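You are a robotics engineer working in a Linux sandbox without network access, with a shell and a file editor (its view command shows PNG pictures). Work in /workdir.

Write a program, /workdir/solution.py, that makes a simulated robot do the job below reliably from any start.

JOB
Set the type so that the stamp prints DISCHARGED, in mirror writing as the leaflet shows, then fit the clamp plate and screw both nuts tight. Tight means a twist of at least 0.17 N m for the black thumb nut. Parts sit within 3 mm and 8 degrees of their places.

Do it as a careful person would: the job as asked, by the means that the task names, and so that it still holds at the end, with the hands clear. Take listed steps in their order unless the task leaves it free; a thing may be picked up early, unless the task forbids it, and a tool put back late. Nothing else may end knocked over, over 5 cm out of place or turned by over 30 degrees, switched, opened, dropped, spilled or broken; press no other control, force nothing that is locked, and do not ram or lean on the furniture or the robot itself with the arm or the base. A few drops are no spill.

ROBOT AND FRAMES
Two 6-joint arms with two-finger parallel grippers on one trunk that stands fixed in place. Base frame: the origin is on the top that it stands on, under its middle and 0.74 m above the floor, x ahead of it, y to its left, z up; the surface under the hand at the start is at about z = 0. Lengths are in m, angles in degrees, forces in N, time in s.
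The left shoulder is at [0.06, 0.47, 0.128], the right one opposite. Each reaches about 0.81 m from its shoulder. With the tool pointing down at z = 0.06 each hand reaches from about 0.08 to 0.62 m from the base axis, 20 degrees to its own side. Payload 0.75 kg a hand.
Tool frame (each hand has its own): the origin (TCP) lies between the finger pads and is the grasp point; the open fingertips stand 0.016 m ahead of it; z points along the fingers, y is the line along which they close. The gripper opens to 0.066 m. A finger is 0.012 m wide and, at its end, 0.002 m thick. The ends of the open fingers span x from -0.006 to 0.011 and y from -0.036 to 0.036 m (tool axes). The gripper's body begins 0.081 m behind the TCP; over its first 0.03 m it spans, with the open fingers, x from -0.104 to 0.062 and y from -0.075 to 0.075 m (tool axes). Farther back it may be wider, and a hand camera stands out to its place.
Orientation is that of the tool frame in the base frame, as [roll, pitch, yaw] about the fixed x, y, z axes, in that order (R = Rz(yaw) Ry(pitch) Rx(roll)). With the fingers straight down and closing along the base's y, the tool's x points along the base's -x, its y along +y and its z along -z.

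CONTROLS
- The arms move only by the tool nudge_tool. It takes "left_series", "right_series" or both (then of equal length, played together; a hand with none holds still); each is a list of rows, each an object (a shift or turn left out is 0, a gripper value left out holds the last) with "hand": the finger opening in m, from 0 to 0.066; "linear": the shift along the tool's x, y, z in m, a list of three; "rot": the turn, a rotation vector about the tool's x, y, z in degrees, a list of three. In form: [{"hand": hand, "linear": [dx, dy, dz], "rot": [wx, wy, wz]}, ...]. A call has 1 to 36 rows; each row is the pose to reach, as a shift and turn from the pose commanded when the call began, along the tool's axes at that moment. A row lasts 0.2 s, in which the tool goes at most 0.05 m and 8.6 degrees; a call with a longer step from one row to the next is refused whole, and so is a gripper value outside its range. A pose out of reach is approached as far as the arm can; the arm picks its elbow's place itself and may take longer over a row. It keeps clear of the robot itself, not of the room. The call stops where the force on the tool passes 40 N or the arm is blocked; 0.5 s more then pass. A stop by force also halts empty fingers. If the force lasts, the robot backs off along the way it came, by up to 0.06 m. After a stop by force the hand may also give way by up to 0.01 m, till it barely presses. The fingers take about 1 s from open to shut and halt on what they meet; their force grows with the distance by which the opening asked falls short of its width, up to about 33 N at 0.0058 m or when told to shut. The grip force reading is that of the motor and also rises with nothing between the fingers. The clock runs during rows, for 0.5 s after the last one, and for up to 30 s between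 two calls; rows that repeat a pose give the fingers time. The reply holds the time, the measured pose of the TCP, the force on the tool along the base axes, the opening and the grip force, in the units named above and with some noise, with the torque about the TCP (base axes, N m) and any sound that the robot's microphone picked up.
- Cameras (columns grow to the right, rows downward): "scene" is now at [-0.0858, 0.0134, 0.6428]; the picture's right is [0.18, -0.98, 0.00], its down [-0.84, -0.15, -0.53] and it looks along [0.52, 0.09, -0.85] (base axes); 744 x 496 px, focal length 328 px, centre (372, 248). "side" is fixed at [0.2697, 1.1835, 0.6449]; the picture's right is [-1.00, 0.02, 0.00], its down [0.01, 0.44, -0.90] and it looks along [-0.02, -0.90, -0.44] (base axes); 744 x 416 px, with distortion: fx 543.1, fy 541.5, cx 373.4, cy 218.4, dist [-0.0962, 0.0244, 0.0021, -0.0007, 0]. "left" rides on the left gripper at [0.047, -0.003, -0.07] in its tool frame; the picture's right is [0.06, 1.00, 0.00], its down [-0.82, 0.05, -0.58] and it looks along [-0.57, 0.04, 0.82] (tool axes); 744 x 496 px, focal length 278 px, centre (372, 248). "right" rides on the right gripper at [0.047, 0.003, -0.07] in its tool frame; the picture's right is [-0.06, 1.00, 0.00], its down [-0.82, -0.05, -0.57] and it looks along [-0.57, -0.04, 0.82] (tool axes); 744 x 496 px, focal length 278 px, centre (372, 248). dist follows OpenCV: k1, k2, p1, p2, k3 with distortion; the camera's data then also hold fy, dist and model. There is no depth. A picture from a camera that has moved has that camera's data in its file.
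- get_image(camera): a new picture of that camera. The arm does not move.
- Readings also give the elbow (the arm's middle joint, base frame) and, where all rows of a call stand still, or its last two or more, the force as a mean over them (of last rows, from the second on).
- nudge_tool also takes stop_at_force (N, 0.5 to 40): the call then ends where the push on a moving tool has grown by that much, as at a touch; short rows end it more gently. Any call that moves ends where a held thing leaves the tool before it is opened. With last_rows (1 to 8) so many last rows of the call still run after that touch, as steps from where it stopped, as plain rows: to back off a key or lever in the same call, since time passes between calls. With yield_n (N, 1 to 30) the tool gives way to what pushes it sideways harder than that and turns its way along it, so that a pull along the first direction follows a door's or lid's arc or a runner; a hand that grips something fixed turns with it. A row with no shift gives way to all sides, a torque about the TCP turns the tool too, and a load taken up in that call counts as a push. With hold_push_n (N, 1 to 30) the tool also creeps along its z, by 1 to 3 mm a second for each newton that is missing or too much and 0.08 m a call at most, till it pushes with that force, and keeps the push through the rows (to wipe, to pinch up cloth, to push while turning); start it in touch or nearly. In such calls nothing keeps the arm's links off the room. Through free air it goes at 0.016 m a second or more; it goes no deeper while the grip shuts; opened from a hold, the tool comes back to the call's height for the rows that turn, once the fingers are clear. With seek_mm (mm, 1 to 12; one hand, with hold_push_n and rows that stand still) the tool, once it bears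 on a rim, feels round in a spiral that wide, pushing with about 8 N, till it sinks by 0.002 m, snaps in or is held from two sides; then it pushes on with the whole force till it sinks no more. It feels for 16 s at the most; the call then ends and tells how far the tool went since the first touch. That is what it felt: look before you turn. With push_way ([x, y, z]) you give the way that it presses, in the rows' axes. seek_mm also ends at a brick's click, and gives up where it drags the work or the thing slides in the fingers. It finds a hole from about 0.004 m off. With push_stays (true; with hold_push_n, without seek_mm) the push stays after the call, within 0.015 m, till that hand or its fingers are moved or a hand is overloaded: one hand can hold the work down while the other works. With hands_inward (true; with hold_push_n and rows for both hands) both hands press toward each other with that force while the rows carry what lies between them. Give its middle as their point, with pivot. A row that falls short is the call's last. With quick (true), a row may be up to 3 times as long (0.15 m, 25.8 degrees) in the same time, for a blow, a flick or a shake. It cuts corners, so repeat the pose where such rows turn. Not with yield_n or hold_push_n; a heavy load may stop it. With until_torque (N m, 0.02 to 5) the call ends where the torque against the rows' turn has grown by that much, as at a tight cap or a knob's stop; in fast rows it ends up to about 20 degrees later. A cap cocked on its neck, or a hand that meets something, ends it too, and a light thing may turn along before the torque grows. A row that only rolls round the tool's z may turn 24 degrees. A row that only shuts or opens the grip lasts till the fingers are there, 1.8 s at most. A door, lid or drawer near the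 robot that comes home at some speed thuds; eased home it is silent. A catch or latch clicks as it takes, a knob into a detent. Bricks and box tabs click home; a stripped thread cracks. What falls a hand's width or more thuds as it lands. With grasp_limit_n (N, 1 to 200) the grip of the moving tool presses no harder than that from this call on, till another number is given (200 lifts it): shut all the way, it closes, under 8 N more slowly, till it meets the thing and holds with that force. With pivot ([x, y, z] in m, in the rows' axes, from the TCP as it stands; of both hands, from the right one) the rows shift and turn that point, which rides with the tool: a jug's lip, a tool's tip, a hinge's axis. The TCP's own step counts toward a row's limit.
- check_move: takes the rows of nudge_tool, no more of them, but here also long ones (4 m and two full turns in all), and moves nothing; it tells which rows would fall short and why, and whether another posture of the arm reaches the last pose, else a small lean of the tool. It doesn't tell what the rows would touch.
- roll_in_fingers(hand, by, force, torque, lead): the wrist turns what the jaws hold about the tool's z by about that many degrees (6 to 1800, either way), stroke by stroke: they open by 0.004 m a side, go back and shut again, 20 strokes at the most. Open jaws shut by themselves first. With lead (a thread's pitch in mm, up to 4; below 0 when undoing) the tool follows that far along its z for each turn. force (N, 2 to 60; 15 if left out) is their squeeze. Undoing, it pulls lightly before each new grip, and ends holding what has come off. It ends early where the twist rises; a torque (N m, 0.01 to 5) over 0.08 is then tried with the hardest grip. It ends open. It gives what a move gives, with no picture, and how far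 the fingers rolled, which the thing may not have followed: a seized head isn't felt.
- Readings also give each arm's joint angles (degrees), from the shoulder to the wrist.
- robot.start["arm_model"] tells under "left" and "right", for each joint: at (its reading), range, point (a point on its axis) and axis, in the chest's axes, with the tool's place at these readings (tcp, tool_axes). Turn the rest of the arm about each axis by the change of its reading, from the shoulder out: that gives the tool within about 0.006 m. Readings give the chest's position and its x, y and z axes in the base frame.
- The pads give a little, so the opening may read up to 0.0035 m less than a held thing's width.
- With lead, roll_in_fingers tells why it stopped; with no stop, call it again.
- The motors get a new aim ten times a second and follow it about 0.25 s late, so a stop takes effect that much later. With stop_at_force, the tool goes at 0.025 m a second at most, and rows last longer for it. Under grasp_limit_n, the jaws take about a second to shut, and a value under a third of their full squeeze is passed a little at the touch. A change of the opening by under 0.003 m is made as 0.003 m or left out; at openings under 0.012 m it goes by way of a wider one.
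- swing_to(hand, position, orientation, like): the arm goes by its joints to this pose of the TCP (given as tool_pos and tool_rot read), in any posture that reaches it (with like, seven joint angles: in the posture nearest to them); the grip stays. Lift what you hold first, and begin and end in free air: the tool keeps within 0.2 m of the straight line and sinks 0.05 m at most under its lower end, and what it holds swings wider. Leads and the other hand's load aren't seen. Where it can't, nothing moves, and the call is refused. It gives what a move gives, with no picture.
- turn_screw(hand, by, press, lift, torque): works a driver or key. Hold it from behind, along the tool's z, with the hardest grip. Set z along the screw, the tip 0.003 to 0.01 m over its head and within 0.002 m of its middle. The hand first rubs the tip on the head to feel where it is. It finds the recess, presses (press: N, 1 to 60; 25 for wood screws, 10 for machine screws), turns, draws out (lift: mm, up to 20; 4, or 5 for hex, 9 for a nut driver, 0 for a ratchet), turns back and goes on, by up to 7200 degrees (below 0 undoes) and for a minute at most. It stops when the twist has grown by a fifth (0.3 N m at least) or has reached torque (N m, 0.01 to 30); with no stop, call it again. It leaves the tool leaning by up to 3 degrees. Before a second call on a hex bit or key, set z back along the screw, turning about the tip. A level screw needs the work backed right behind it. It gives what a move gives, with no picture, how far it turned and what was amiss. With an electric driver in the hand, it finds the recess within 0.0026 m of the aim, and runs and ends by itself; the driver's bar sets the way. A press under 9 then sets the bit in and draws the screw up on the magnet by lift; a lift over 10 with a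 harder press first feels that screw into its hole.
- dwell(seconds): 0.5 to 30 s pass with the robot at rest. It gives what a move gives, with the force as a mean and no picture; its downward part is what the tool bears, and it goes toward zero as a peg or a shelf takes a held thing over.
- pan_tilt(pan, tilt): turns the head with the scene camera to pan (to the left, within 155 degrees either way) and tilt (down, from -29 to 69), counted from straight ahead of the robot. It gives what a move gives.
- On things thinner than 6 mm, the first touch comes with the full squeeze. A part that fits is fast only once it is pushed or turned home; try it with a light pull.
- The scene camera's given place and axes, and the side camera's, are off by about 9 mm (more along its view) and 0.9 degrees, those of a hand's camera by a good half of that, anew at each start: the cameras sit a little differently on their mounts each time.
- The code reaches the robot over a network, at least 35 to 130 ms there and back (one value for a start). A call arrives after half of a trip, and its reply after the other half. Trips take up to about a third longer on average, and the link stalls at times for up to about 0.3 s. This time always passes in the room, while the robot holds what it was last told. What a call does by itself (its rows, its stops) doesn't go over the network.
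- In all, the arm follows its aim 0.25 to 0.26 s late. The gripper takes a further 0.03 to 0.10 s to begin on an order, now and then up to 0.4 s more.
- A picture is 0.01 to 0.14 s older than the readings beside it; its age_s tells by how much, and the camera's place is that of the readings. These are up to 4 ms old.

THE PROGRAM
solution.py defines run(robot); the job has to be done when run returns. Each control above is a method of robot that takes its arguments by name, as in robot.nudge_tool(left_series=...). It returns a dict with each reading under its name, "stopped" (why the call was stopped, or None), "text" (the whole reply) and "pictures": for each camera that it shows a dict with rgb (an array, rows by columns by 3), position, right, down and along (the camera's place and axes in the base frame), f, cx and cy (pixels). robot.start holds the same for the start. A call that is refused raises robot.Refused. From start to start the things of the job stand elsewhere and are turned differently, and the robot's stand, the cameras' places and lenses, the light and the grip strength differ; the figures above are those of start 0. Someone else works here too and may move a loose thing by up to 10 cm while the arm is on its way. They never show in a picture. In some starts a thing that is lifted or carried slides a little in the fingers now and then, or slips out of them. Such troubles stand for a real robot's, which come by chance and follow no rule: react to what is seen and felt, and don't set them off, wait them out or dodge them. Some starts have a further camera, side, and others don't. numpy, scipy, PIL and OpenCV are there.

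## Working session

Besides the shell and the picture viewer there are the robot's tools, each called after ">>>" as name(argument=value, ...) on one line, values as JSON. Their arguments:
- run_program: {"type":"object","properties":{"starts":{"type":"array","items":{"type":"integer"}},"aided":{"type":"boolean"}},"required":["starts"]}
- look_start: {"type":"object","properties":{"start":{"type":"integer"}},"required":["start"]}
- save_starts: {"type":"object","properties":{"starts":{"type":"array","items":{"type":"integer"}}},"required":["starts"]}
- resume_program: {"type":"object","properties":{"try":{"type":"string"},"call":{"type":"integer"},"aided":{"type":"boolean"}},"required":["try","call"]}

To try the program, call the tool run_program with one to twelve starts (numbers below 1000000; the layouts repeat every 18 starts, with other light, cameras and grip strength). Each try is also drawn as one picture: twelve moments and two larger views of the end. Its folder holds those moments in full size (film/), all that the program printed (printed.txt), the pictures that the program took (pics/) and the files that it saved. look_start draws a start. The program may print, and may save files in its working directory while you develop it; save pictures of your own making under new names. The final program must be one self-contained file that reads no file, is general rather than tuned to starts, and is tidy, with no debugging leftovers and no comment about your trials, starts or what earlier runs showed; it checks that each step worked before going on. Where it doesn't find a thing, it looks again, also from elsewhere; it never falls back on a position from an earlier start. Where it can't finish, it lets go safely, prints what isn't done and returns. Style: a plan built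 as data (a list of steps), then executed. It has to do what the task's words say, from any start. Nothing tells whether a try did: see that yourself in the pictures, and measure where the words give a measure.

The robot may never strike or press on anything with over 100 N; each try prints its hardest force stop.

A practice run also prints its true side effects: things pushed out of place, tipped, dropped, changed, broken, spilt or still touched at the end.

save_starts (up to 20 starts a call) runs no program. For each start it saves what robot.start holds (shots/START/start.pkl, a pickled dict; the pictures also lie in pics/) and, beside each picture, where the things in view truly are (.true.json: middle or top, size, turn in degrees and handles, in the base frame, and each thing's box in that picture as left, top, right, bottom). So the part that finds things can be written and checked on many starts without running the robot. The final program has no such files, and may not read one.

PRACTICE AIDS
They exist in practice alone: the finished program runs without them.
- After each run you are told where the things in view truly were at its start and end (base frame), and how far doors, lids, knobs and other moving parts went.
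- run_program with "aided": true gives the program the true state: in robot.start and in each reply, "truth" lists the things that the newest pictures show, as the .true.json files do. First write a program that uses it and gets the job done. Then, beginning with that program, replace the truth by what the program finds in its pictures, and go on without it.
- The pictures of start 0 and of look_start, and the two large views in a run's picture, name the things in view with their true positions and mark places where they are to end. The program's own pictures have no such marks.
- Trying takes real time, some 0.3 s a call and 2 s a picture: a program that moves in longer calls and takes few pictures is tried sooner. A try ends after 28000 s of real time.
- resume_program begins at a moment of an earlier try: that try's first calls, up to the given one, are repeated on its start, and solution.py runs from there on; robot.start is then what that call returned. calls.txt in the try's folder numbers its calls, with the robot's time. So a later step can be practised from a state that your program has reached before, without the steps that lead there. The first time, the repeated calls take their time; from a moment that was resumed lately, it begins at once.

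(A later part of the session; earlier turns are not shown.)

```bash
cd /workdir && cat parts/e_grips.py parts/g_run.py src/dev.py tools/ed.py tools/build.py
```

```text
# ---------------------------------------------------------------- room for the gripper, and ways to hold a part

def grid(x, y, z, step):
    return list(itertools.product(*(np.linspace(*r, int(np.ptp(r) / step) + 2 - (r[0] == r[1])) for r in (x, y, z))))


FINGER_POINTS = np.array([p for d in (0, 4, 8, 13, 19, 26, 34, 42) for p in
                          grid((-1.2 - 0.364 * d, 8.6 + 0.2 * d), (0, 1.7 + 0.444 * d), (FINGER_TIP - d,) * 2, 7)]
                         + grid((-22, 18), (10, 42), (-60, -30), 14))
BODY_POINTS = np.array(grid((-35, 35), (-75, 75), (-90, -62), 16) + grid((-104, -50), (-25, 25), (-130, -86), 20)
                       + grid((40, 55), (-11, 11), (-90, -74), 20) + grid((-35, 35), (-35, 35), (-235, -115), 36))
FIXTURES = np.array([box(BOARD_X, (-BOARD_Y, BOARD_Y), (-20, BOARD_TOP)), box((-999, 999), (-999, 999), (-50, 0)),
                     box((-21, 21), (-112, 112), (0, SLOT_FLOOR)), box((-16, 16), (-70, 70), (0, SLOT_RIM))]
                    + [box((x - 14.6, x + 14.6), (y - 9.1, y + 9.1), (0, 13)) for x, y in POCKETS]
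                    + [b for s in (1, -1) for b in (box((-30, 30), (s * 73, s * 117), (0, 64)),
                                                    box((-5, 5), (s * 93, s * 103), (0, STUD_TOP)),
                                                    box((83, 137), (s * 54, s * 66), (0, 18)),
                                                    box((106, 114), (s * 186, s * 194), (0, 18)))]
                    + [box((160 + 0.68 * z, 370), (-222, 222), (0, z + 20)) for z in range(0, 260, 20)])


PINCH = shift(z=9)


def distances(points, boxes):
    """Each point's signed distance from the nearest box."""
    outside = np.maximum(boxes[:, :3] - points[:, None], points[:, None] - boxes[:, 3:6])
    return (norm(np.maximum(outside, 0), axis=2) + np.minimum(outside.max(2), 0)).min(1)


def clearance(tool, opening, parts):
    """The room that is left round the gripper beyond a margin that grows with the distance from its tips."""
    fingers = FINGER_POINTS + (0, opening / 2, 0)
    local = np.vstack([fingers, fingers * (1, -1, 1), BODY_POINTS])
    points = apply(tool, local)
    near = (FIXTURES[:, :3] < points.max(0) + 15).all(1) & (FIXTURES[:, 3:6] > points.min(0) - 15).all(1)
    near[1] = True
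    room = distances(points, FIXTURES[near])
    for part in parts:
        if part.kind == "plate" or norm(part.middle - tool[:3, 3]) < 220:
            boxes = part.solid.boxes + (0, 0, 0, 0, 0, 2.5 * (part.kind == "slug"), 0)
            room = np.minimum(room, distances(apply(inv(part.pose), points), boxes))
    return (room - 1 - 0.04 * (FINGER_TIP - local[:, 2])).min()


class Grip:
    """An arm's hold on a part: the part's pose in the tool frame, and the part's axis along which the jaws close."""

    def __init__(self, arm, part, tool, axis, width, play):
        self.arm, self.part, self.axis, self.width, self.opening = arm, part, axis, width, width + play
        self.held = inv(tool) @ part.pose

    def tool_for(self, pose):
        return pose @ inv(self.held)

    def close_on(self, pose):
        """Takes a part's pose in the tool frame and squares and centres it as the closing jaws do."""
        axis = pose[:3, self.axis] * np.sign(pose[1, self.axis])
        middle = self.part.at(pose).middle
        square = exp6(np.r_[0, 0, 0, np.cross(axis, (0, 1, 0)) * (self.part.kind != "nut")])
        self.held = shift(*middle * (1, 0, 1)) @ square @ shift(*-middle) @ pose

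    def measure(self, solid, views, guess, along, down, tip):
        """The held pose near a guess that views in the tool frame show, and its score. The jaws leave three ways free."""
        carry = adjoint(inv(guess) @ PINCH)
        covariance = carry @ spread((along, 0.15, down), (0.4, tip, 0.3)) @ carry.T
        return fit([(solid, view) for view in views], guess, covariance, FINE)[:2]


def holds(part, pitches):
    """Tool poses on a part, the plainest first, each with the closing axis, the width and the play of the jaws."""
    ground = part.corners[:, 2].min()
    if part.kind == "plate":
        for depth, flip in itertools.product((3, -0.8), (0, 180)):
            yield part.pose @ turn(z=flip) @ hanging(0, 19, FINGER_TIP - depth, -90), 0, 38, 10
    elif part.kind == "nut":
        for play, yaw in itertools.product((10, 6), range(0, 360, 20)):
            yield hanging(*part.middle[:2], ground + 3.5 + FINGER_TIP, yaw), 0, 24, play
    else:
        for pitch, play, (axis, width), flip in itertools.product(pitches, (10, 6), enumerate((16, 11, 30)), (0, 180)):
            if abs(part.pose[2, axis]) > 0.4:
                continue
            for height in (24.25,) if part.upright else (15,) if axis == 2 else (19, 23):
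                pinch = apply(part.pose, (0, 0, height))
                tool = hanging(*pinch, heading(part.pose, axis) - 90 + flip, pitch)
                tool = tool @ shift(-0.3 if part.upright and abs(pitch) < 25 else -3, 0, -9)
                lowest = apply(tool, [(-1.2, 0, FINGER_TIP), (8.6, 0, FINGER_TIP)])[:, 2].min()
                yield shift(z=max(0, ground + 2 - lowest)) @ tool, axis, width, play


def free_spots(parts, near):
    """Places on the board and the table with room to put a part, the nearest first."""
    spots = [(x, y, BOARD_TOP * on_board(x, y)) for x in range(-175, 240, 15) for y in range(-405, 406, 15)
             if on_board(x, y, 20) or not on_board(x, y, -40)]
    above = np.array(spots) + (0, 0, 0.5)
    room = np.minimum(distances(above, FIXTURES[2:4]) - 25, distances(above, FIXTURES[4:]))
    for part in parts:
        room = np.minimum(room, distances(apply(inv(part.pose), above), part.solid.boxes) - 14)
    costs = norm(above[:, :2] - near[:2], axis=1) - 6 * np.minimum(room, 35) + 120 * (above[:, 2] < 5)
    return [spots[k] for k in np.argsort(costs) if room[k] > 19]


def plan():
    """The job as a list of (what it does, method, arguments)."""
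    return [("find the board", Job.clear_view, ()),
            *[(f"calibrate the {side} arm", Job.calibrate, (side,)) for side in SIDES],
            ("find the parts", Job.survey, ()),
            *[(f"set letter {index + 1}, {letter}", Job.set_letter, (index,)) for index, letter in enumerate(WORD)],
            ("fit the clamp plate", Job.fit_plate, ()),
            ("screw the right nut tight", Job.screw_nut, (-1,)),
            ("screw the left nut tight", Job.screw_nut, (1,)),
            ("take the hands clear", Job.park, ())]


def execute(job, steps, attempts=6):
    for number, (name, step, arguments) in enumerate(steps):
        for attempt in range(attempts):
            try:
                if attempt:
                    job.recover()
                    if job.surveys:
                        job.survey()
                step(job, *arguments)
                break
            except (Failed, job.robot.Refused) as trouble:
                print(f"{name}: {trouble}")
        else:
            print("Not done:", "; ".join(name for name, _, _ in steps[number:]))
            return False
    return True


def run(robot):
    execute(Job(robot), plan())
import pickle,time,sys,traceback,cv2,numpy as np
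import stamp
np.set_printoptions(precision=2,suppress=True,linewidth=190)
class Rec:
    def __init__(s,robot):
        s._r=robot; s.start=robot.start; s.Refused=robot.Refused; s.n=0; s.log=[]; s.truth={}; s.views=[]; s.tag=''
    def __getattr__(s,name):
        f=getattr(s._r,name)
        def call(**kw):
            s.n+=1
            r=f(**kw)
            if name=='get_image': s.last_truth=r.get('truth')
            s.log.append((s.n,name,{k:v for k,v in kw.items() if 'series' not in k},{k:v for k,v in r.items() if k not in('pictures','truth')}))
            return r
        return call
REC=None
_snap=stamp.Arm.snap
def snap(a):
    v=_snap(a); v.side=a.side; v.n=a.robot.n; v.tag=a.robot.tag; v.truth=a.robot.last_truth
    a.robot.views.append(v.__dict__)
    for d in a.robot.views[-40:-39]: d['old']=True
    return v
stamp.Arm.snap=snap
def dump(rec,**extra):
    V=[]
    for d in rec.views:
        d={k:v for k,v in d.items() if k not in('gradient','edge_maps','layers')}
        d['rgb']=cv2.imencode('.png',d['rgb'])[1]; d['free']=cv2.imencode('.png',d['free'])[1]; V.append(d)
    pickle.dump(dict(views=V,log=rec.log,start=rec.start,**extra),open('rec.pkl','wb'))
def view_of(d):
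    v=stamp.View(cv2.imdecode(d['rgb'],-1),d['focal'],d['pose']); v.free=cv2.imdecode(d['free'],-1)
    for k in d:
        if k not in('rgb','free'): setattr(v,k,d[k])
    return v
def load(run): return pickle.load(open(f'/workdir/runs/{run}/rec.pkl','rb'))

def truths(R):
    out={}
    for th in [d['truth'] for d in R['views']]+[R['scene']['truth']]:
        for t in th or []:
            if 'slug' in t['name'] or 'nut' in t['name']:
                p=np.array(t['centre'])*1e3-R['H']; n=t['name'].split()[1].upper() if 'slug' in t['name'] else 'nut'
                if abs(p[1])<500: out[n,round(p[0]/8),round(p[1]/8)]=(n,p,t['yaw']+90,t['tilt'])
    L=[]
    for o in out.values():
        if all(np.linalg.norm(o[1]-l[1])>5 for l in L): L.append(o)
    return L

# ---- tracing
def brief(x):
    if isinstance(x,stamp.Part): return f"<{x.kind} {x.letter} {x.middle.round(1)} hd{stamp.heading(x.pose):.0f} ln{stamp.lean(x.pose):.0f} s{x.score:.2f}>"
    if isinstance(x,stamp.Grip): return f"<grip {x.arm.side} ax{x.axis} op{x.opening} {brief(x.part)} held {tw(x.held)}>"
    if isinstance(x,stamp.Arm): return x.side
    if isinstance(x,stamp.View): return f"<view n{x.n} s{getattr(x,'score',0):.2f}>"
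    if isinstance(x,np.ndarray) and x.shape==(4,4): return f"P{x[:3,3].round(1)}h{stamp.heading(x):.0f}l{stamp.lean(x):.0f}"
    if isinstance(x,(list,tuple)): return '['+' '.join(brief(y) for y in x)+']'
    if isinstance(x,(float,np.floating)): return f'{x:.2f}'
    return str(x)[:60]
def tw(p):
    t=stamp.log6(p); return np.r_[t[:3],np.degrees(t[3:])].round(1)
DEPTH=[0]
import builtins
def print(*a,**k):
    with open('trace.txt','a') as f: builtins.print(*a,file=f)
def loud(*a):
    print('!!',*a); builtins.print(*a)
stamp.print=loud
def trace(cls,name,after=None,before=True):
    f=getattr(cls,name)
    def g(s,*a,**k):
        rob=s.robot; t0=time.process_time()
        if before: print(' '*DEPTH[0]+f"[{rob.n}] {name} "+' '.join(brief(x) for x in a))
        DEPTH[0]+=1; old=rob.tag; rob.tag=name
        try: r=f(s,*a,**k)
        finally: DEPTH[0]-=1; rob.tag=old
        if after: print(' '*DEPTH[0]+f"[{rob.n}] {name} -> {after(s,r,*a)}"+(f" cpu{time.process_time()-t0:.0f}" if time.process_time()-t0>3 else ''))
        return r
    g.__name__=name; setattr(cls,name,g)
def instrument():
    J=stamp.Job; A=stamp.Arm
    trace(J,'calibrate',lambda s,r,side:f"off {np.degrees(s.arms[side].offsets).round(1)} n{len(s.arms[side].sightings)}",False)
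    trace(J,'survey',lambda s,r:'\n    '+'\n    '.join(brief(p) for p in s.parts if not p.fitted),False)
    trace(J,'set_letter',lambda s,r,i:f"t={s.away.reply['t']:.0f}")
    trace(J,'fetch',lambda s,r,*a:brief(r)); trace(J,'take',lambda s,r,g:f'{tw(g.held)} s{g.part.score:.2f}'); trace(J,'put_down'); trace(J,'recover')
    trace(J,'see_resting',lambda s,r,p,v:brief(p)+brief(v[-1]),False)
    hd=lambda s:f"{tw(s.grip.held)} s{s.grip.part.score:.2f} w{s.grip.arm.opening:.1f} "
    trace(J,'still_held',lambda s,r,v:f"{r} "+hd(s)+brief(v),False); trace(J,'study_held',lambda s,r:hd(s),False)
    trace(A,'seek',lambda s,r,*a:f"{s.tool[:3,3].round(1)} "+s.reply['text'][-250:].replace('\n',' | '),False)
    trace(A,'twist',lambda s,r,*a:f"{a} {r and r[:90]} j7 {np.degrees(s.q[5]):.1f} aim {np.degrees(s.aim[5]):.1f} M{s.reply[s.side+'_moment']} F{s.force.round(1)} {s.tool[:3,3].round(1)} w{s.opening:.1f} "+' '.join(l for l in s.reply['text'].split('\n') if not l.startswith(('left_','right_','chest','head','t:','stopped'))),False)
    #lambda s,r,*a:f"{s.tool[:3,3].round(1)} "+str({k:v for k,v in r.items() if not k.startswith(('left','right','chest','head','pict','truth','text'))})+' | '.join(l for l in r['text'].split('\n') if not l.startswith(('left_','right_','chest','head'))),False)
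    trace(J,'see_holder',lambda s,r,v:tw(r),False)
    trace(A,'lower',lambda s,r,*a:f"{r:.1f} {'STOP' if s.reply['stopped'] else ''} F{s.force.round(1)} err{(s.tool[:3,3]-a[0][:3,3]).round(1)}",False)
    trace(A,'settle',lambda s,r,*a:f"{r} {tw(inv(a[0])@s.tool)}",False)
    trace(A,'allows',lambda s,r,*a:r,False)
    for n in ('check_type','fit_plate','screw_nut','check_all'):
        if hasattr(J,n): trace(J,n,lambda s,r,*a:'ok')
from numpy.linalg import inv,norm
def state(job):
    d={k:v for k,v in job.__dict__.items() if k!='robot'}; return d
_play=stamp.Arm.play
def play(a,aims,*x,**k):
    q0=a.q; aim0=a.aim; r=_play(a,aims,*x,**k)
    a.robot.plays.append((a.robot.n,a.side,a.robot.tag,q0,aim0,aims[-1],a.q,len(aims),r,a.lag.copy())); return r
stamp.Arm.play=play
def save_state(job):
    rob=job.robot; job.robot=None
    for a in job.arms.values(): a.robot=None; a.finger_sightings=[]; a.reply={k:v for k,v in a.reply.items() if k not in('pictures','truth')}
    pickle.dump(job,open(f'state_{rob.n}.pkl','wb'))
    job.robot=rob
    for a in job.arms.values(): a.robot=rob
def main(robot,steps=None,attempts=None,resume=None):
    instrument(); rob=Rec(robot); rob.plays=[]
    if resume:
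        job=pickle.load(open('/workdir/runs/%s/state_%d.pkl'%resume,'rb')); job.robot=rob; rob.n=resume[1]
        for a in job.arms.values(): a.robot=rob
        for p in job.parts: p.solid=stamp.SOLIDS[p.kind]
    else: job=stamp.Job(rob)
    def saving(name,f):
        def g(job,*a):
            if job.surveys: save_state(job); print(f'== [{rob.n}] {name}')
            return f(job,*a)
        return g
    steps=[(n,saving(n,getattr(stamp.Job,f.__name__)),a) for n,f,a in (steps or stamp.plan())]
    try: stamp.execute(job,steps,**({'attempts':attempts} if attempts else {}))
    except Exception: loud(traceback.format_exc()[-900:])
    finally: dump(rob,plays=rob.plays); save_state(job)
def sub(p,a,b):
    s=open(p).read(); assert s.count(a)==1,(p,a,s.count(a)); open(p,'w').write(s.replace(a,b))
def between(p,a,b,new):
    s=open(p).read(); i=s.index(a); j=s.index(b,i) if b else len(s); open(p,'w').write(s[:i]+new+s[j:])
A,B,C,D,E_,F,G=['/workdir/parts/'+n+'.py' for n in 'a_geometry b_vision c_arm d_find e_grips f_job g_run'.split()]
DEV='/workdir/src/dev.py'
import glob,sys
src=''.join(open(f).read() for f in sorted(glob.glob('/workdir/parts/*.py')))
open('/workdir/src/stamp.py','w').write(src)
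if 'final' in sys.argv: open('/workdir/solution.py','w').write(src)
```

```bash
cd /workdir && cat parts/f_job.py
```

```text
# ---------------------------------------------------------------- the job

PLAIN_PITCHES = (0, -10, 10, -20, 20, -30, 30)
SETTING_PITCHES = (0, -10, -20)
RAISING_PITCHES = (33, -52, -46, 38, -56, 28)
NUT_TORQUE = 0.25


def slot_pose(index):
    return shift(0, (index - 4.5) * SLOT_PITCH, SLOT_FLOOR)


def same_letter(pose, letter):
    """The slug poses that print the same as this one."""
    return [pose, pose @ turn(z=180)] if letter in SYMMETRIC else [pose]


class Job:
    def __init__(self, robot):
        self.robot = robot
        self.arms = {side: Arm(robot, side) for side in SIDES}
        self.parking, self.away = {}, None
        self.parts, self.grip = [], None
        self.holder = np.eye(4)
        self.surveys = 0

    # getting to know the arms and the table

    def clear_view(self):
        """Parks both arms beside the board and finds it with the scene camera."""
        for side, sign in zip(SIDES, (1, -1)):
            arm = self.arms[side]
            arm.synchronise()
            arm.move(arm.base @ hanging(300, 470 * sign, 280), opening=66)
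            self.parking[side] = arm.q
        for pan, tilt in ((0, 58), (12, 50), (-12, 64)):
            self.robot.pan_tilt(pan=pan, tilt=tilt)
            board, score = board_in_scene(self.robot.get_image(camera="scene")["pictures"]["scene"])
            if score > 0.45:
                for arm in self.arms.values():
                    arm.base = arm.base_prior = inv(shift(*board[:2, 3]) @ turn(z=heading(board)))
                return
        raise Failed("the board is not to be seen")

    def calibrate(self, side):
        """Finds the arm's joint offsets and its camera's mount from pictures of the board and the fingers."""
        arm, sign, views = self.use(self.arms[side]), 1 if side == "left" else -1, []
        arm.sightings, arm.finger_sightings = [], []
        for x, y, z, yaw, pitch in ((20, 220, 200, 0, 0), (0, 120, 210, -45, 10), (0, 200, 220, -95, 0),
                                    (-30, 180, 180, 40, -12), (40, 170, 190, -60, -10)):
            poses = [hanging(x, sign * (y + out), z, sign * yaw, pitch) for out in range(0, 200, 25)]
            pose = next((pose for pose in poses if arm.solve(pose) is not None), None)
            if pose is not None:
                arm.travel(pose, opening=66)
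                views.append(arm.snap())
        if len(views) < 3 or not arm.see_fingers(views):
            raise Failed(f"the {side} camera does not show its fingers")
        for view in views:
            arm.place(view, lost=True)
        if len(arm.sightings) < 3:
            raise Failed(f"the {side} camera does not show the board")

    def use(self, arm):
        """Parks the other arm."""
        if self.away not in (None, arm):
            self.park()
        self.away = arm
        return arm

    def park(self):
        if self.away:
            self.away.travel(self.away.tool_at(self.parking[self.away.side]))
        self.away = None

    def look(self, arm):
        if self.grip:
            self.grip.part.pose = arm.tool @ self.grip.held
        return arm.place(arm.snap(), self.parts)

    def look_down(self, x, y, z, yaws):
        """A picture whose clear upper part shows this place, taken by the nearer arm that reaches it."""
        for arm in sorted(self.arms.values(), key=lambda arm: norm(arm.shoulder[:2] - (x, y))):
            for out, yaw, pitch in itertools.product(range(0, 200, 20), yaws, (0, -15)):
                pose = hanging(x + out, y, z, yaw * np.sign(arm.shoulder[1]), pitch)
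                if norm((pose[:3, 3] - arm.shoulder)[:2]) < 210:
                    continue
                if arm.solve(pose) is not None and clearance(pose, 66, self.parts) > 5:
                    self.use(arm).travel(pose, opening=66)
                    return [self.look(arm)]
                if out > 0 and norm((pose[:3, 3] - arm.shoulder)[:2]) > 300:
                    break
        return []

    def survey(self):
        """Looks over the whole board and the table round it, from other places each time."""
        x, y, yaw = ((10, 0, -90), (-45, 30, -75), (70, -25, -100))[self.surveys % 3]
        self.surveys += 1
        strips = [385, 315, 245, 175, 105, 35, -35, -105, -175, -245, -315, -385]
        if self.away is self.arms["right"]:
            strips.reverse()
        self.parts = [part for part in self.parts if part.fitted]
        views = [view for strip in strips for view in self.look_down(x, strip + y, 150, (yaw, yaw + 25))]
        self.parts += find_parts(views, self.parts)
        if not any(part.kind == "plate" for part in self.parts):
            self.parts += filter(None, [find_plate(views)])

    # planning

    def others(self, part):
        return [other for other in self.parts if other is not part]

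    def reaches(self, arm, tool):
        from_post = norm(apply(inv(arm.base) @ tool, BODY_POINTS)[:, :2], axis=1).min()
        if from_post < 40 or norm((tool[:3, 3] - arm.shoulder)[:2]) < 110 or arm.solve(tool) is None:
            return False
        return arm.solve(shift(z=55) @ tool, 2) is not None and arm.over(tool) is not None

    def grips(self, part, others, pitches, least, suits=lambda grip: True):
        """The grips on a part that an arm reaches and that leave the least room asked for."""
        arms = sorted(self.arms.values(), key=lambda arm: abs(norm((arm.shoulder - part.middle)[:2]) - 300))
        for tool, *jaws in holds(part, pitches):
            grips = [grip for grip in (Grip(arm, part, tool, *jaws) for arm in arms) if suits(grip)]
            if grips and clearance(tool, grips[0].opening, others) > least:
                yield from (grip for grip in grips if self.reaches(grip.arm, tool))

    def deliveries(self, part, others, targets, least=0.0):
        """The grips that take the part straight to one of the target poses, each with that pose."""
        def target_for(grip):
            for target in targets:
                tool = grip.tool_for(target)
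                if part.kind == "slug" and (grip.axis != 0 or tool[1, 0] < 0.5):
                    continue
                if self.reaches(grip.arm, tool) and (part.kind != "nut" or abs(grip.arm.solve(tool)[5]) < 0.6):
                    return target
            return None

        if part.upright or part.kind != "slug":
            for grip in self.grips(part, others, SETTING_PITCHES, least, lambda grip: target_for(grip) is not None):
                yield grip, target_for(grip)

    def spot_for(self, grip, rest, others, useful, patience=400):
        """A pose, resting in this way, in which the grip can leave its part and from which the job goes on."""
        options = itertools.product(free_spots(others, grip.part.middle), range(0, 360, 30))
        for spot, yaw in itertools.islice(options, 12 * patience):
            pose = shift(*spot) @ turn(z=yaw) @ rest
            tool = grip.tool_for(pose)
            from_base = norm((tool[:3, 3] - grip.arm.shoulder)[:2]), norm(apply(inv(grip.arm.base), spot)[:2])
            if not (230 < from_base[0] < 540 and from_base[1] > 170) or grip.arm.solve(tool, 10) is None:
                continue
            if clearance(tool, grip.opening, others) > 0.2 and self.reaches(grip.arm, tool) and useful(pose):
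                return pose
        return None

    def detours(self, part, targets, least):
        """The grips that bring the part nearer to a direct delivery, each with the pose to leave it in."""
        others = self.others(part)

        def delivers(pose):
            return not targets or next(self.deliveries(part.at(pose), others, targets, 1.0), None) is not None

        def raisings(lying, room):
            return self.grips(lying, others, RAISING_PITCHES, room,
                              lambda grip: grip.axis < 2 and clearance(grip.tool_for(shift(-500)), 26, []) > 0)

        if part.upright or part.kind != "slug":
            rest = np.eye(4) if part.upright else turn(x=180) @ shift(z=-2 * part.solid.boxes[0, 5] / 2)
            choices = [(self.grips(part, others, PLAIN_PITCHES, least), rest, delivers)]
        else:
            rest = RESTS[0][1] if abs(part.pose[2, 1]) > 0.7 else RESTS[1][1]
            if rest[2, :2] @ part.pose[2, :2] < 0:
                rest = rest @ turn(z=180)
            choices = [(raisings(part, least), np.eye(4), lambda pose: True),
                       (self.grips(part, others, PLAIN_PITCHES, least), rest,
                        lambda pose: next(raisings(part.at(pose), 0.5), None) is not None)]
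        for grips, rest, useful in choices:
            for grip in itertools.islice(grips, 6):
                pose = self.spot_for(grip, rest, others, useful)
                if pose is not None:
                    yield grip, pose

    def first_allowed(self, plans):
        for grip, pose in itertools.islice(plans, 8):
            tools = grip.tool_for(grip.part.pose), grip.tool_for(pose)
            if all(self.use(grip.arm).allows(shift(z=55) @ tool, tool) for tool in tools):
                return grip, pose
        return None

    def fetch(self, part, targets):
        """Gets the part into a grip that can bring it to one of the targets, moving it first if need be."""
        for _ in range(4):
            for least in (0.3, -1.5, -4.0):
                plan = targets and self.first_allowed(self.deliveries(part, self.others(part), targets, least))
                if plan:
                    self.take(plan[0])
                    return plan[1]
                plan = self.first_allowed(self.detours(part, targets, least))
                if plan:
                    self.take(plan[0])
                    self.put_down(plan[1])
                    break
            else:
                break
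            if not targets and part.upright:
                return None
        raise Failed(f"there is no way to take a {part.kind}")

    # handling

    def see_resting(self, part, views):
        """Checks that the part is where it was, and measures it again."""
        seen = fit_resting(part.at(part.pose), views, stages=((8, 3), (5, 2), (3, 1), (3, 0.6)))
        if seen.score < 0.28 or norm(seen.middle - part.middle) > 6:
            raise Failed(f"a {part.kind} is not where it was")
        part.pose, part.score = seen.pose, seen.score

    def take(self, grip):
        arm, part, views = self.use(grip.arm), grip.part, []
        arm.travel(shift(z=55) @ grip.tool_for(part.pose), opening=grip.opening)
        arm.synchronise()
        for height in (55, 22):
            if views:
                arm.move(shift(z=height) @ grip.tool_for(part.pose))
            views.append(self.look(arm))
            self.see_resting(part, views)
        place = arm.tool @ inv(views[-1].tool) @ part.pose
        tool = grip.tool_for(place)
        arm.settle(shift(z=22) @ tool, mm=(0.8, 1.0, 2.0), degrees=1.5, tries=4)
        if arm.lower(tool, step=4) > 5:
            raise Failed(f"the fingers do not get down round a {part.kind}")
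        if not arm.adrift:
            arm.settle(tool, mm=(1.0, 1.5, 1.3), degrees=2.0, tries=2)
        if not -3.5 < arm.grip(0) - grip.width < 1.5:
            raise Failed(f"the jaws did not close on a {part.kind}")
        grip.close_on(inv(arm.tool) @ place)
        self.grip = grip
        arm.move(shift(z=35) @ tool, step=8)
        view = arm.between_jaws(self.look_at_held())
        guess = scan(part.solid, view, grip.held, shifts(np.arange(-2.4, 2.5, 0.3), 0, 0), 1.0)[1]
        grip.held, part.score = grip.measure(part.solid, [view], guess, 1.5, 0.5, 1.0)

    def look_at_held(self):
        if abs(self.grip.arm.opening - self.grip.width) > 4:
            raise Failed(f"a {self.grip.part.kind} has slipped out of the fingers")
        return self.look(self.grip.arm)

    def still_held(self, view):
        """Whether the view shows the part in the fingers about as it was last measured."""
        grip = self.grip
        held, score = grip.measure(grip.part.solid, [grip.arm.between_jaws(view)], grip.held, 0.4, 0.3, 0.6)
        moved = norm(grip.part.at(held).corners - grip.part.at(grip.held).corners, axis=1).max()
        if score < 0.25 or moved > 1.2:
            return False
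        grip.held, grip.part.score = held, score
        return True

    def study_held(self):
        """Measures a part that has slid in the fingers, against plain ground and in changing light."""
        grip, arm, part = self.grip, self.grip.arm, self.grip.part
        sign, views = np.sign(arm.shoulder[1]), []
        for yaw, pitch in ((-90, 0), (-50, 15), (-10, -10)):
            poses = [hanging(0, sign * y, 175, sign * yaw, pitch) for y in range(180, 400, 25)]
            arm.travel(next(pose for pose in poses if arm.solve(pose) is not None))
            views.append(arm.between_jaws(self.look_at_held()))
        solid = lettered_slug(part.letter) if part.letter else part.solid
        slides = shifts(np.arange(-8, 8.1, 0.5), 0, np.arange(-5, 12.1, 0.5))
        guesses = [(grip.held, 0.03)]
        for view in views:
            scans = [scan(solid, view, PINCH @ turn(y=tip) @ inv(PINCH) @ grip.held, slides, 1.0) for tip in range(-36, 37, 3)]
            guesses += [(pose, 0.0) for _, pose in sorted(scans, key=lambda found: -found[0])[:4]]
        fits = [(*grip.measure(solid, views, guess, 1.2, 1.2, 3.0), bonus) for guess, bonus in guesses]
        grip.held, part.score, _ = max(fits, key=lambda found: found[1] + found[2])

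    def hover(self, pose, height, doubt=False):
        """Brings the held part this high over a pose. Gives a view from there."""
        grip, arm = self.grip, self.grip.arm
        for attempt in range(3):
            if attempt or doubt:
                self.study_held()
            tool = grip.tool_for(pose)
            if not self.reaches(arm, tool) or clearance(tool, grip.width, self.others(grip.part)) < -4:
                break
            if norm(arm.tool[:3, 3] - tool[:3, 3]) > height + 10:
                arm.travel(shift(z=height + 22) @ tool)
                arm.synchronise()
                if not self.still_held(self.look_at_held()):
                    continue
            arm.move(shift(z=height) @ grip.tool_for(pose), step=5)
            view = self.look_at_held()
            if self.still_held(view):
                return view
        raise Failed(f"a {grip.part.kind} has turned in the fingers")

    def let_go(self):
        """Opens the jaws and lifts them clear."""
        grip, arm = self.grip, self.grip.arm
        grip.part.pose = arm.tool @ grip.held
        arm.grip(grip.opening)
        self.grip = None
        arm.move(shift(z=45) @ arm.tool, step=8)

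    def put_down(self, pose):
        """Leaves the held part in this pose, and looks at it there."""
        grip, arm, part = self.grip, self.grip.arm, self.grip.part
        self.hover(pose, 10)
        arm.touch(grip.tool_for(pose))
        self.let_go()
        part.pose = shift(*(part.middle - part.at(pose).middle) * (1, 1, 0)) @ pose
        views = [self.look(arm)]
        if part.kind == "slug" and part.upright and not part.letter:
            for yaw in (-90, 0):
                views += self.look_down(*part.middle[:2], 105, (yaw, yaw + 45))
            seen = upright_slug(views, *part.middle[:2], pose[2, 3])
            if not (seen and seen.letter):
                raise Failed("a slug's letter cannot be read")
            part.pose, part.letter = seen.pose, seen.letter
        else:
            self.see_resting(part, views)

    def see_holder(self, view):
        """The holder's pose as this view shows it: it has a little play in its cradle."""
        holder, score, _ = fit([(HOLDER, view.without(self.parts))], self.holder,
                               spread((0.5, 0.5, 0.2), (0.1, 0.1, 0.2)), FINE)
        return holder if score > 0.4 else self.holder

    def aim_at(self, target, height, doubt=False):
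        """The tool pose that has the held part at a pose on the holder, by one picture of both from this height."""
        view = self.hover(target, height, doubt)
        return self.grip.arm.tool @ inv(view.tool) @ self.see_holder(view) @ target @ inv(self.grip.held)

    def insert(self, target, rim, mm, degrees):
        """Lowers the held part to its target past a rim that is this much higher."""
        grip, arm = self.grip, self.grip.arm
        for attempt, y in enumerate((0, 0, 0.7, -0.7, 0, 0.7, -0.7)):
            goal = shift(y=y) @ self.aim_at(target, rim + 4, doubt=attempt == 4)
            arm.settle(shift(z=rim + 2.8) @ goal, mm, degrees, point=grip.held[:3, 3])
            if arm.lower(shift(z=rim - 4.2) @ goal, step=2) > 2.5 and attempt % 2:
                arm.seek(2, 8)
            if arm.tool[2, 3] < goal[2, 3] + rim - 1.7 and arm.lower(shift(z=-1) @ goal, step=2) < 5:
                return
            arm.move(shift(z=rim + 4) @ goal, step=3)
        raise Failed(f"a {grip.part.kind} does not go into its place")

    # the steps

    def loose(self, kind):
        return [part for part in self.parts if part.kind == kind and not part.fitted]

    def set_letter(self, index):
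        letter, slot = WORD[index], slot_pose(index)
        for part in self.loose("slug"):
            missing = not any(other.letter == letter for other in self.loose("slug"))
            if part.middle[2] > 60 or (missing and not part.letter):
                self.fetch(part, [])
        slugs = [part for part in self.loose("slug") if part.letter == letter]
        if not slugs:
            raise Failed(f"no slug with {letter} is to be seen")
        slug = slugs[0]
        target = self.fetch(slug, same_letter(slot, letter))
        self.insert(target, SLOT_RIM - SLOT_FLOOR, (0.35, 0.45, 1.2), 1.0)
        self.let_go()
        seen = fit_resting(slug.at(target), [self.look(self.away)], 0.7, 2)
        if seen.score < 0.25 or norm(seen.middle - slug.at(target).middle) > 2.5:
            raise Failed(f"the {letter} does not sit in its slot")
        slug.pose, slug.fitted = target, True

    def fit_plate(self):
        plates = self.loose("plate")
        if not plates:
            raise Failed("the plate is not to be seen")
        seat = shift(z=COLLAR_TOP)
        target = self.fetch(plates[0], [seat, seat @ turn(z=180)])
        self.insert(target, SLOT_FLOOR + 30 - COLLAR_TOP, (0.5, 0.35, 1.2), (0.5, 0.4, 0.2))
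        self.let_go()
        seen = fit_resting(plates[0].at(target), [self.look(self.away)], 0.7, 1)
        plates[0].pose, plates[0].fitted = target, True

    def screw_nut(self, sign):
        nuts = sorted(self.loose("nut"), key=lambda nut: -sign * nut.middle[1])
        if not nuts:
            raise Failed("no nut is to be seen")
        nut = nuts[0]
        target = self.fetch(nut, [shift(0, sign * STUD_Y, STUD_TOP) @ turn(z=yaw) for yaw in range(0, 360, 20)])
        grip, arm = self.grip, self.grip.arm
        goal = self.aim_at(target, 5)
        arm.settle(shift(z=3) @ goal, (0.4, 0.4, 1.2), 1.0, point=grip.held[:3, 3])
        arm.touch(goal)
        self.run_down(sign)

    def run_down(self, sign):
        pass

    def recover(self):
        """Puts down what is still held, lifts the hand clear and looks over everything again."""
        arm = self.away
        if arm is None:
            return
        if self.grip and abs(arm.opening - self.grip.width) < 4:
            part = self.grip.part
            arm.move(shift(z=max(0, 120 - arm.tool[2, 3])) @ arm.tool, step=10)
            for rest in [np.eye(4)] + [rest @ turn(z=flip) for kind, rest, _ in RESTS if kind == part.kind for flip in (0, 180)]:
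                pose = self.spot_for(self.grip, rest, self.others(part), lambda pose: True, 60)
                if pose is not None:
                    self.put_down(pose)
                    break
        self.grip = None
        arm.grip(arm.opening + 10)
        arm.move(shift(z=45 * (arm.tool[2, 3] < 130)) @ arm.tool, step=10)
```

```bash
cd /workdir && cat parts/b_vision.py
```

```text
# ---------------------------------------------------------------- edge models and pictures

def box(x, y, z, paint=1):
    return [min(x), min(y), min(z), max(x), max(y), max(z), paint]


def line(start, end, count):
    """Sample points and their tangents along a straight edge."""
    start, end = np.array(start, float), np.array(end, float)
    points = start + (end - start) * (np.arange(count)[:, None] + 0.5) / count
    return np.c_[points, np.tile((end - start) / norm(end - start), (count, 1))]


def ring(x, y, z, radius, count=12):
    angle = np.arange(count) * 2 * np.pi / count
    cos, sin = np.cos(angle), np.sin(angle)
    return np.c_[x + radius * cos, y + radius * sin, z + 0 * cos, -sin, cos, 0 * cos]


def hidden(boxes, eye, points):
    """Which of the points lie behind one of the boxes."""
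    ray = eye - points
    ray = np.where(abs(ray) < 1e-6, 1e-6, ray)[:, None]
    near = (boxes[:, :3] + 0.05 - points[:, None]) / ray
    far = (boxes[:, 3:6] - 0.05 - points[:, None]) / ray
    enter, leave = np.minimum(near, far).max(2), np.maximum(near, far).min(2)
    return ((enter < leave) & (leave > 0) & (enter < 1)).any(1)


class Solid:
    """A thing made of boxes, with sample points on its creases, its paint borders and further curves."""

    def __init__(self, boxes, curves=(), step=3.0):
        self.boxes = np.array(boxes, float).reshape(-1, 7)
        samples = np.vstack([self.creases(step), *curves])
        self.points, self.tangents = samples[:, :3], samples[:, 3:]

    def creases(self, step):
        samples = [np.zeros((0, 6))]
        for corners, axis, i, j in itertools.product(self.boxes, range(3), (0, 3), (0, 3)):
            start = np.roll([corners[axis], corners[(axis + 1) % 3 + i], corners[(axis + 2) % 3 + j]], axis)
            length = corners[axis + 3] - corners[axis]
            if length > 1.3 * step:
                count = int(length / (step if length < 200 else 2 * step))
                samples.append(line(start, start + np.eye(3)[axis] * length, count))
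        samples = np.vstack(samples)
        u, v = (0.3 * np.roll(samples[:, 3:], k, 1) for k in (1, 2))
        around = [samples[:, None, :3] + (a * u + b * v)[:, None] for a in (1, -1) for b in (1, -1)]
        paints = np.sort([(((p > self.boxes[:, :3]) & (p < self.boxes[:, 3:6])).all(2) * self.boxes[:, 6])
                          .max(1, initial=0) for p in around], 0)
        filled = (paints > 0).sum(0)
        samples = samples[(filled % 2 == 1) | ((filled == 2) & (paints[2] != paints[3]))]
        return samples[np.unique(np.round(samples[:, :3] / 0.8), axis=0, return_index=True)[1]]


def holder_boxes():
    return ([box((-20.7, 20.7), (-111.8, 111.8), (56, 66), 3), box((-18.8, 18.8), (-109.7, 109.7), (66, 71.8), 5)]
            + [box((s * 11.8, s * 15.6), (-70, 70), (71.8, SLOT_RIM), 4) for s in (1, -1)]
            + [box((-11.8, 11.8), k * SLOT_PITCH + np.array([-0.65, 0.65]), (71.8, 79.8), 6) for k in range(-5, 6)])


def board_boxes():
    boxes = [box(BOARD_X, (-BOARD_Y, BOARD_Y), (0, 9.9)), box((-107.5, 147.5), (-322.5, 322.5), (9, BOARD_TOP), 2)]
    for (x, y), s in itertools.product(POCKETS, (1, -1)):
        boxes += [box((x + s * 11.9, x + s * 14.6), (y - 9.1, y + 9.1), (10, 13)),
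                  box((x - 11.9, x + 11.9), (y + s * 6.4, y + s * 9.1), (10, 13))]
    for s in (1, -1):
        boxes += [box((-29.8, 29.8), (s * 73.2, s * 116.7), (10, 56)),
                  box((-21.7, 21.7), (s * 112.7, s * 116.7), (56, 63.7)),
                  box((21.7, 29.8), (s * 73.2, s * 116.7), (56, 63.7)),
                  box((-21.7, -29.8), (s * 73.2, s * 116.7), (56, 63.7))]
    return boxes


def finger_solid(opening):
    """The outline of both fingers as their own camera sees it, in the tool frame."""
    edges = (((9.64, 4.01, 10), (14.05, 13.78, -12), 12), ((8, 0, FINGER_TIP), (-1, 0, FINGER_TIP), 8),
             ((-3.11, 0.49, 10), (-23.13, 6.07, -45), 20))
    return Solid([], [line(*((x, s * (y + opening / 2), z) for x, y, z in ends), count)
                      for *ends, count in edges for s in (1, -1)])


STUD_RINGS = [ring(0, s * STUD_Y, z, r) for s in (1, -1) for z, r in ((COLLAR_TOP, 7.9), (STUD_TOP, 2))]
HOLDER = Solid(holder_boxes(), STUD_RINGS, step=2)
BOARD = Solid(board_boxes() + holder_boxes(), STUD_RINGS)
FINGER_SHADE = [(8.6, 0, FINGER_TIP), (9, 1.7, FINGER_TIP), (16.3, 19, -23.5), (16.5, 30, -28), (17, 160, -28),
                (-60, 160, -70), (-36, 6, -70), (-23, 5.5, -45), (-1.2, 0, FINGER_TIP)]


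class View:
    """A picture with its camera's pose."""

    def __init__(self, rgb, focal, pose):
        self.rgb, self.focal, self.pose = rgb, focal, pose
        self.size = np.array(rgb.shape[1::-1])
        self.free = np.ones(rgb.shape[:2], np.uint8)
        smooth = cv2.GaussianBlur(rgb.astype(np.float32), (0, 0), 0.7)
        vivid = 2 * smooth - smooth.mean(2, keepdims=True)
        self.gradient = [cv2.Sobel(vivid, -1, 1 - k, k, ksize=1) / 2 for k in (0, 1)]
        self.edge_maps, self.layers = {}, None

    def project(self, points):
        return self.pixels(apply(inv(self.pose), points))

    def pixels(self, local):
        return local[..., :2] / np.maximum(local[..., 2:], 1) * self.focal + (self.size - 1) / 2

    def on_level(self, pixel, z):
        """The point at height z that a pixel shows."""
        ray = self.pose[:3, :3] @ np.r_[pixel - (self.size - 1) / 2, self.focal]
        return self.pose[:3, 3] + ray * (z - self.pose[2, 3]) / min(ray[2], -1e-3)

    def shows(self, pixels):
        inside = ((pixels > 4) & (pixels < self.size - 5)).all(-1)
        column, row = np.moveaxis(np.clip(pixels, 0, self.size - 1).astype(int), -1, 0)
        return inside & (self.free[row, column] > 0)

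    def cover(self, outline, margin=4):
        """Leaves the polygon out of all later measurements."""
        corners = [np.round(outline).astype(np.int32)]
        cv2.fillPoly(self.free, corners, 0)
        cv2.polylines(self.free, corners, True, 0, 2 * margin)

    def without(self, parts):
        """This view with the parts left out."""
        view = copy.copy(self)
        view.free = self.free.copy()
        for part in parts:
            if (apply(inv(self.pose), part.corners)[:, 2] > 5).all():
                view.cover(cv2.convexHull(np.float32(self.project(part.corners)))[:, 0], 3)
        return view

    def edges(self, solid, pose):
        """The solid's visible edge samples: their points, pixels and normals in the picture."""
        to_camera = inv(self.pose) @ pose
        local = apply(to_camera, solid.points)
        pixels = self.pixels(local)
        along = self.pixels(local + solid.tangents @ to_camera[:3, :3].T) - pixels
        length = norm(along, axis=1)
        keep = np.flatnonzero((local[:, 2] > 20) & self.shows(pixels) & (length * local[:, 2] > 0.3 * self.focal))
        keep = keep[~hidden(solid.boxes, inv(to_camera)[:3, 3], solid.points[keep])]
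        normals = along[keep, ::-1] / length[keep, None] * (1, -1)
        cells = np.round(np.c_[pixels[keep] / 2, abs(normals[:, 0]) * 1.5]) @ (4096, 4, 1)
        apart = np.unique(cells, return_index=True)[1]
        return solid.points[keep[apart]], pixels[keep[apart]], normals[apart]

    def peaks(self, pixels, normals, reach):
        """Offsets and weights of the strongest edges that cross each normal."""
        step = 0.5 if reach < 8 else 1.0
        offsets = np.arange(-reach, reach + 0.01, step)
        tangents = normals[:, ::-1] * (-1, 1)
        grid = (pixels[:, None, None] + offsets[:, None, None] * normals[:, None, None]
                + np.arange(-2, 3)[:, None] * tangents[:, None, None]).astype(np.float32)
        gx, gy = (cv2.remap(g, grid.reshape(len(pixels), -1, 2), None, cv2.INTER_LINEAR)
                  .reshape(len(pixels), -1, 5, 3).mean(2) for g in self.gradient)
        across, along = (np.sqrt(((gx * d[:, :1, None] + gy * d[:, 1:, None]) ** 2).mean(2))
                         for d in (normals, tangents))
        before, here, after = across[:, :-2], across[:, 1:-1], across[:, 2:]
        strength = np.maximum(here - 1.5 * along[:, 1:-1], 0) * ((here > before) & (here >= after))
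        place = offsets[1:-1] + step / 2 * (before - after) / np.minimum(before - 2 * here + after, -1e-6)
        best = np.argsort(-strength, 1)[:, :4]
        strength, place = (np.take_along_axis(a, best, 1) for a in (strength, place))
        weight = strength ** 2 / (strength ** 2 + 36) * np.sqrt(strength / (strength[:, :1] + 1e-6))
        return np.where(strength > 0, place, 0), weight

    def edge_map(self, blur):
        """How much of an edge there is near each pixel, for eight directions."""
        if blur not in self.edge_maps:
            gx, gy = self.gradient
            xx, xy, yy = (gx * gx).mean(2), (gx * gy).mean(2), (gy * gy).mean(2)
            maps = []
            for angle in np.arange(8) * np.pi / 8:
                cos, sin = np.float32([np.cos(angle), np.sin(angle)])
                across = np.maximum(xx * cos * cos + 2 * xy * cos * sin + yy * sin * sin, 0)
                edge = np.maximum(np.sqrt(across) - 1.5 * np.sqrt(np.maximum(xx + yy - across, 0)), 0) ** 2
                edge = edge / (edge + 36) * self.free
                maps.append(cv2.GaussianBlur(edge, (0, 0), blur) - cv2.GaussianBlur(edge, (0, 0), 4 * blur))
            self.edge_maps[blur] = np.array(maps)
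        return self.edge_maps[blur]


def scan(solid, view, pose, moves, blur=2):
    """The best of the poses move @ pose by the edges under the solid's outline, with its score."""
    points, _, normals = view.edges(solid, pose)
    if len(points) < 10:
        return -1.0, pose
    some = slice(None, None, 1 + len(points) // 300)
    direction = np.round(np.arctan2(normals[some, 1], normals[some, 0]) / np.pi * 8).astype(int) % 8
    to_camera = (inv(view.pose) @ moves @ pose).astype(np.float32)
    local = points[some].astype(np.float32) @ to_camera[:, :3, :3].transpose(0, 2, 1) + to_camera[:, None, :3, 3]
    pixels = np.clip(view.pixels(local) + 0.5, 0, view.size - 1).astype(int)
    scores = view.edge_map(blur)[direction, pixels[..., 1], pixels[..., 0]].mean(1)
    return scores.max(), moves[scores.argmax()] @ pose


def shifts(*ranges):
    """All shifts of a grid, as an array of poses."""
    grid = np.stack(np.meshgrid(*ranges), -1).reshape(-1, 3)
    moves = np.tile(np.eye(4), (len(grid), 1, 1))
    moves[:, :3, 3] = grid
    return moves


WIDE = ((16, 6), (12, 4), (8, 3), (4, 1.5), (3, 0.8), (3, 0.6))
NEAR, FINE = WIDE[2:], WIDE[3:]


def fit(sightings, pose, covariance, stages=NEAR, expected=None):
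    """Moves a pose till the edges of each (solid, view) lie on those in the picture.

    Gives the pose, the share of edges that were found, and the information that the pictures hold on it.
    """
    expected = pose if expected is None else expected
    prior = inv(covariance)
    for reach, sigma in stages:
        rows = []
        for solid, view in sightings:
            points, pixels, normals = view.edges(solid, pose)
            if len(points):
                to_camera = inv(view.pose) @ pose
                local = apply(to_camera, points)
                slope = np.c_[normals, -(normals * local[:, :2]).sum(1) / local[:, 2]] * view.focal / local[:, 2:]
                slope = slope @ to_camera[:3, :3]
                rows.append((np.c_[slope, np.cross(points, slope)], *view.peaks(pixels, normals, reach)))
        if sum(len(row[0]) for row in rows) < 10:
            return pose, 0.0, np.zeros((6, 6))
        jacobian, places, weights = (np.vstack(column) for column in zip(*rows))
        twist, pull = np.zeros(6), prior @ log6(inv(pose) @ expected)
        for _ in range(8):
            match = weights * np.exp(-0.5 * ((places - (jacobian @ twist)[:, None]) / sigma) ** 2)
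            match /= match.sum(1, keepdims=True) + 0.15
            found, trust = match.sum(1), 0.1 / sigma ** 2
            information = trust * jacobian.T @ (jacobian * found[:, None])
            twist = np.linalg.solve(information + prior, trust * jacobian.T @ (match * places).sum(1) + pull)
        pose = pose @ exp6(twist)
    return pose, found.mean(), information


def lock_board(view):
    """Finds the board in a hand camera's picture whose pose may be several degrees off."""
    def about_camera(move):
        return view.pose @ move @ inv(view.pose)

    angles = np.arange(-9, 9.1, 0.5)
    moves = about_camera(np.array([turn(x, y) for x in angles for y in angles]))
    guesses = [scan(BOARD, view, about_camera(shift(z=z) @ turn(z=roll)), moves)
               for roll in range(-6, 7, 2) for z in (-18, 0, 18)]
    guesses.sort(key=lambda guess: -guess[0])
    return max((fit([(BOARD, view)], guess, spread(40, 6), WIDE) for _, guess in guesses[:4]), key=lambda f: f[1])


def board_in_scene(picture):
    """The board's pose in the robot's base frame from the scene camera, with its score."""
    camera = frame(1000 * np.array(picture["position"]), [picture[k] for k in ("right", "down", "along")])
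    view = View(picture["rgb"], picture["f"], camera)
    moves = shifts(np.arange(-150, 151, 5), np.arange(-150, 151, 5), 0)
    guesses = [scan(BOARD, view, shift(260, 20) @ turn(z=yaw), moves) for yaw in range(-24, 25, 2)]
    guesses.sort(key=lambda guess: -guess[0])
    return max((fit([(BOARD, view)], guess, spread(10, 1)) for _, guess in guesses[:3]), key=lambda f: f[1])[:2]
```

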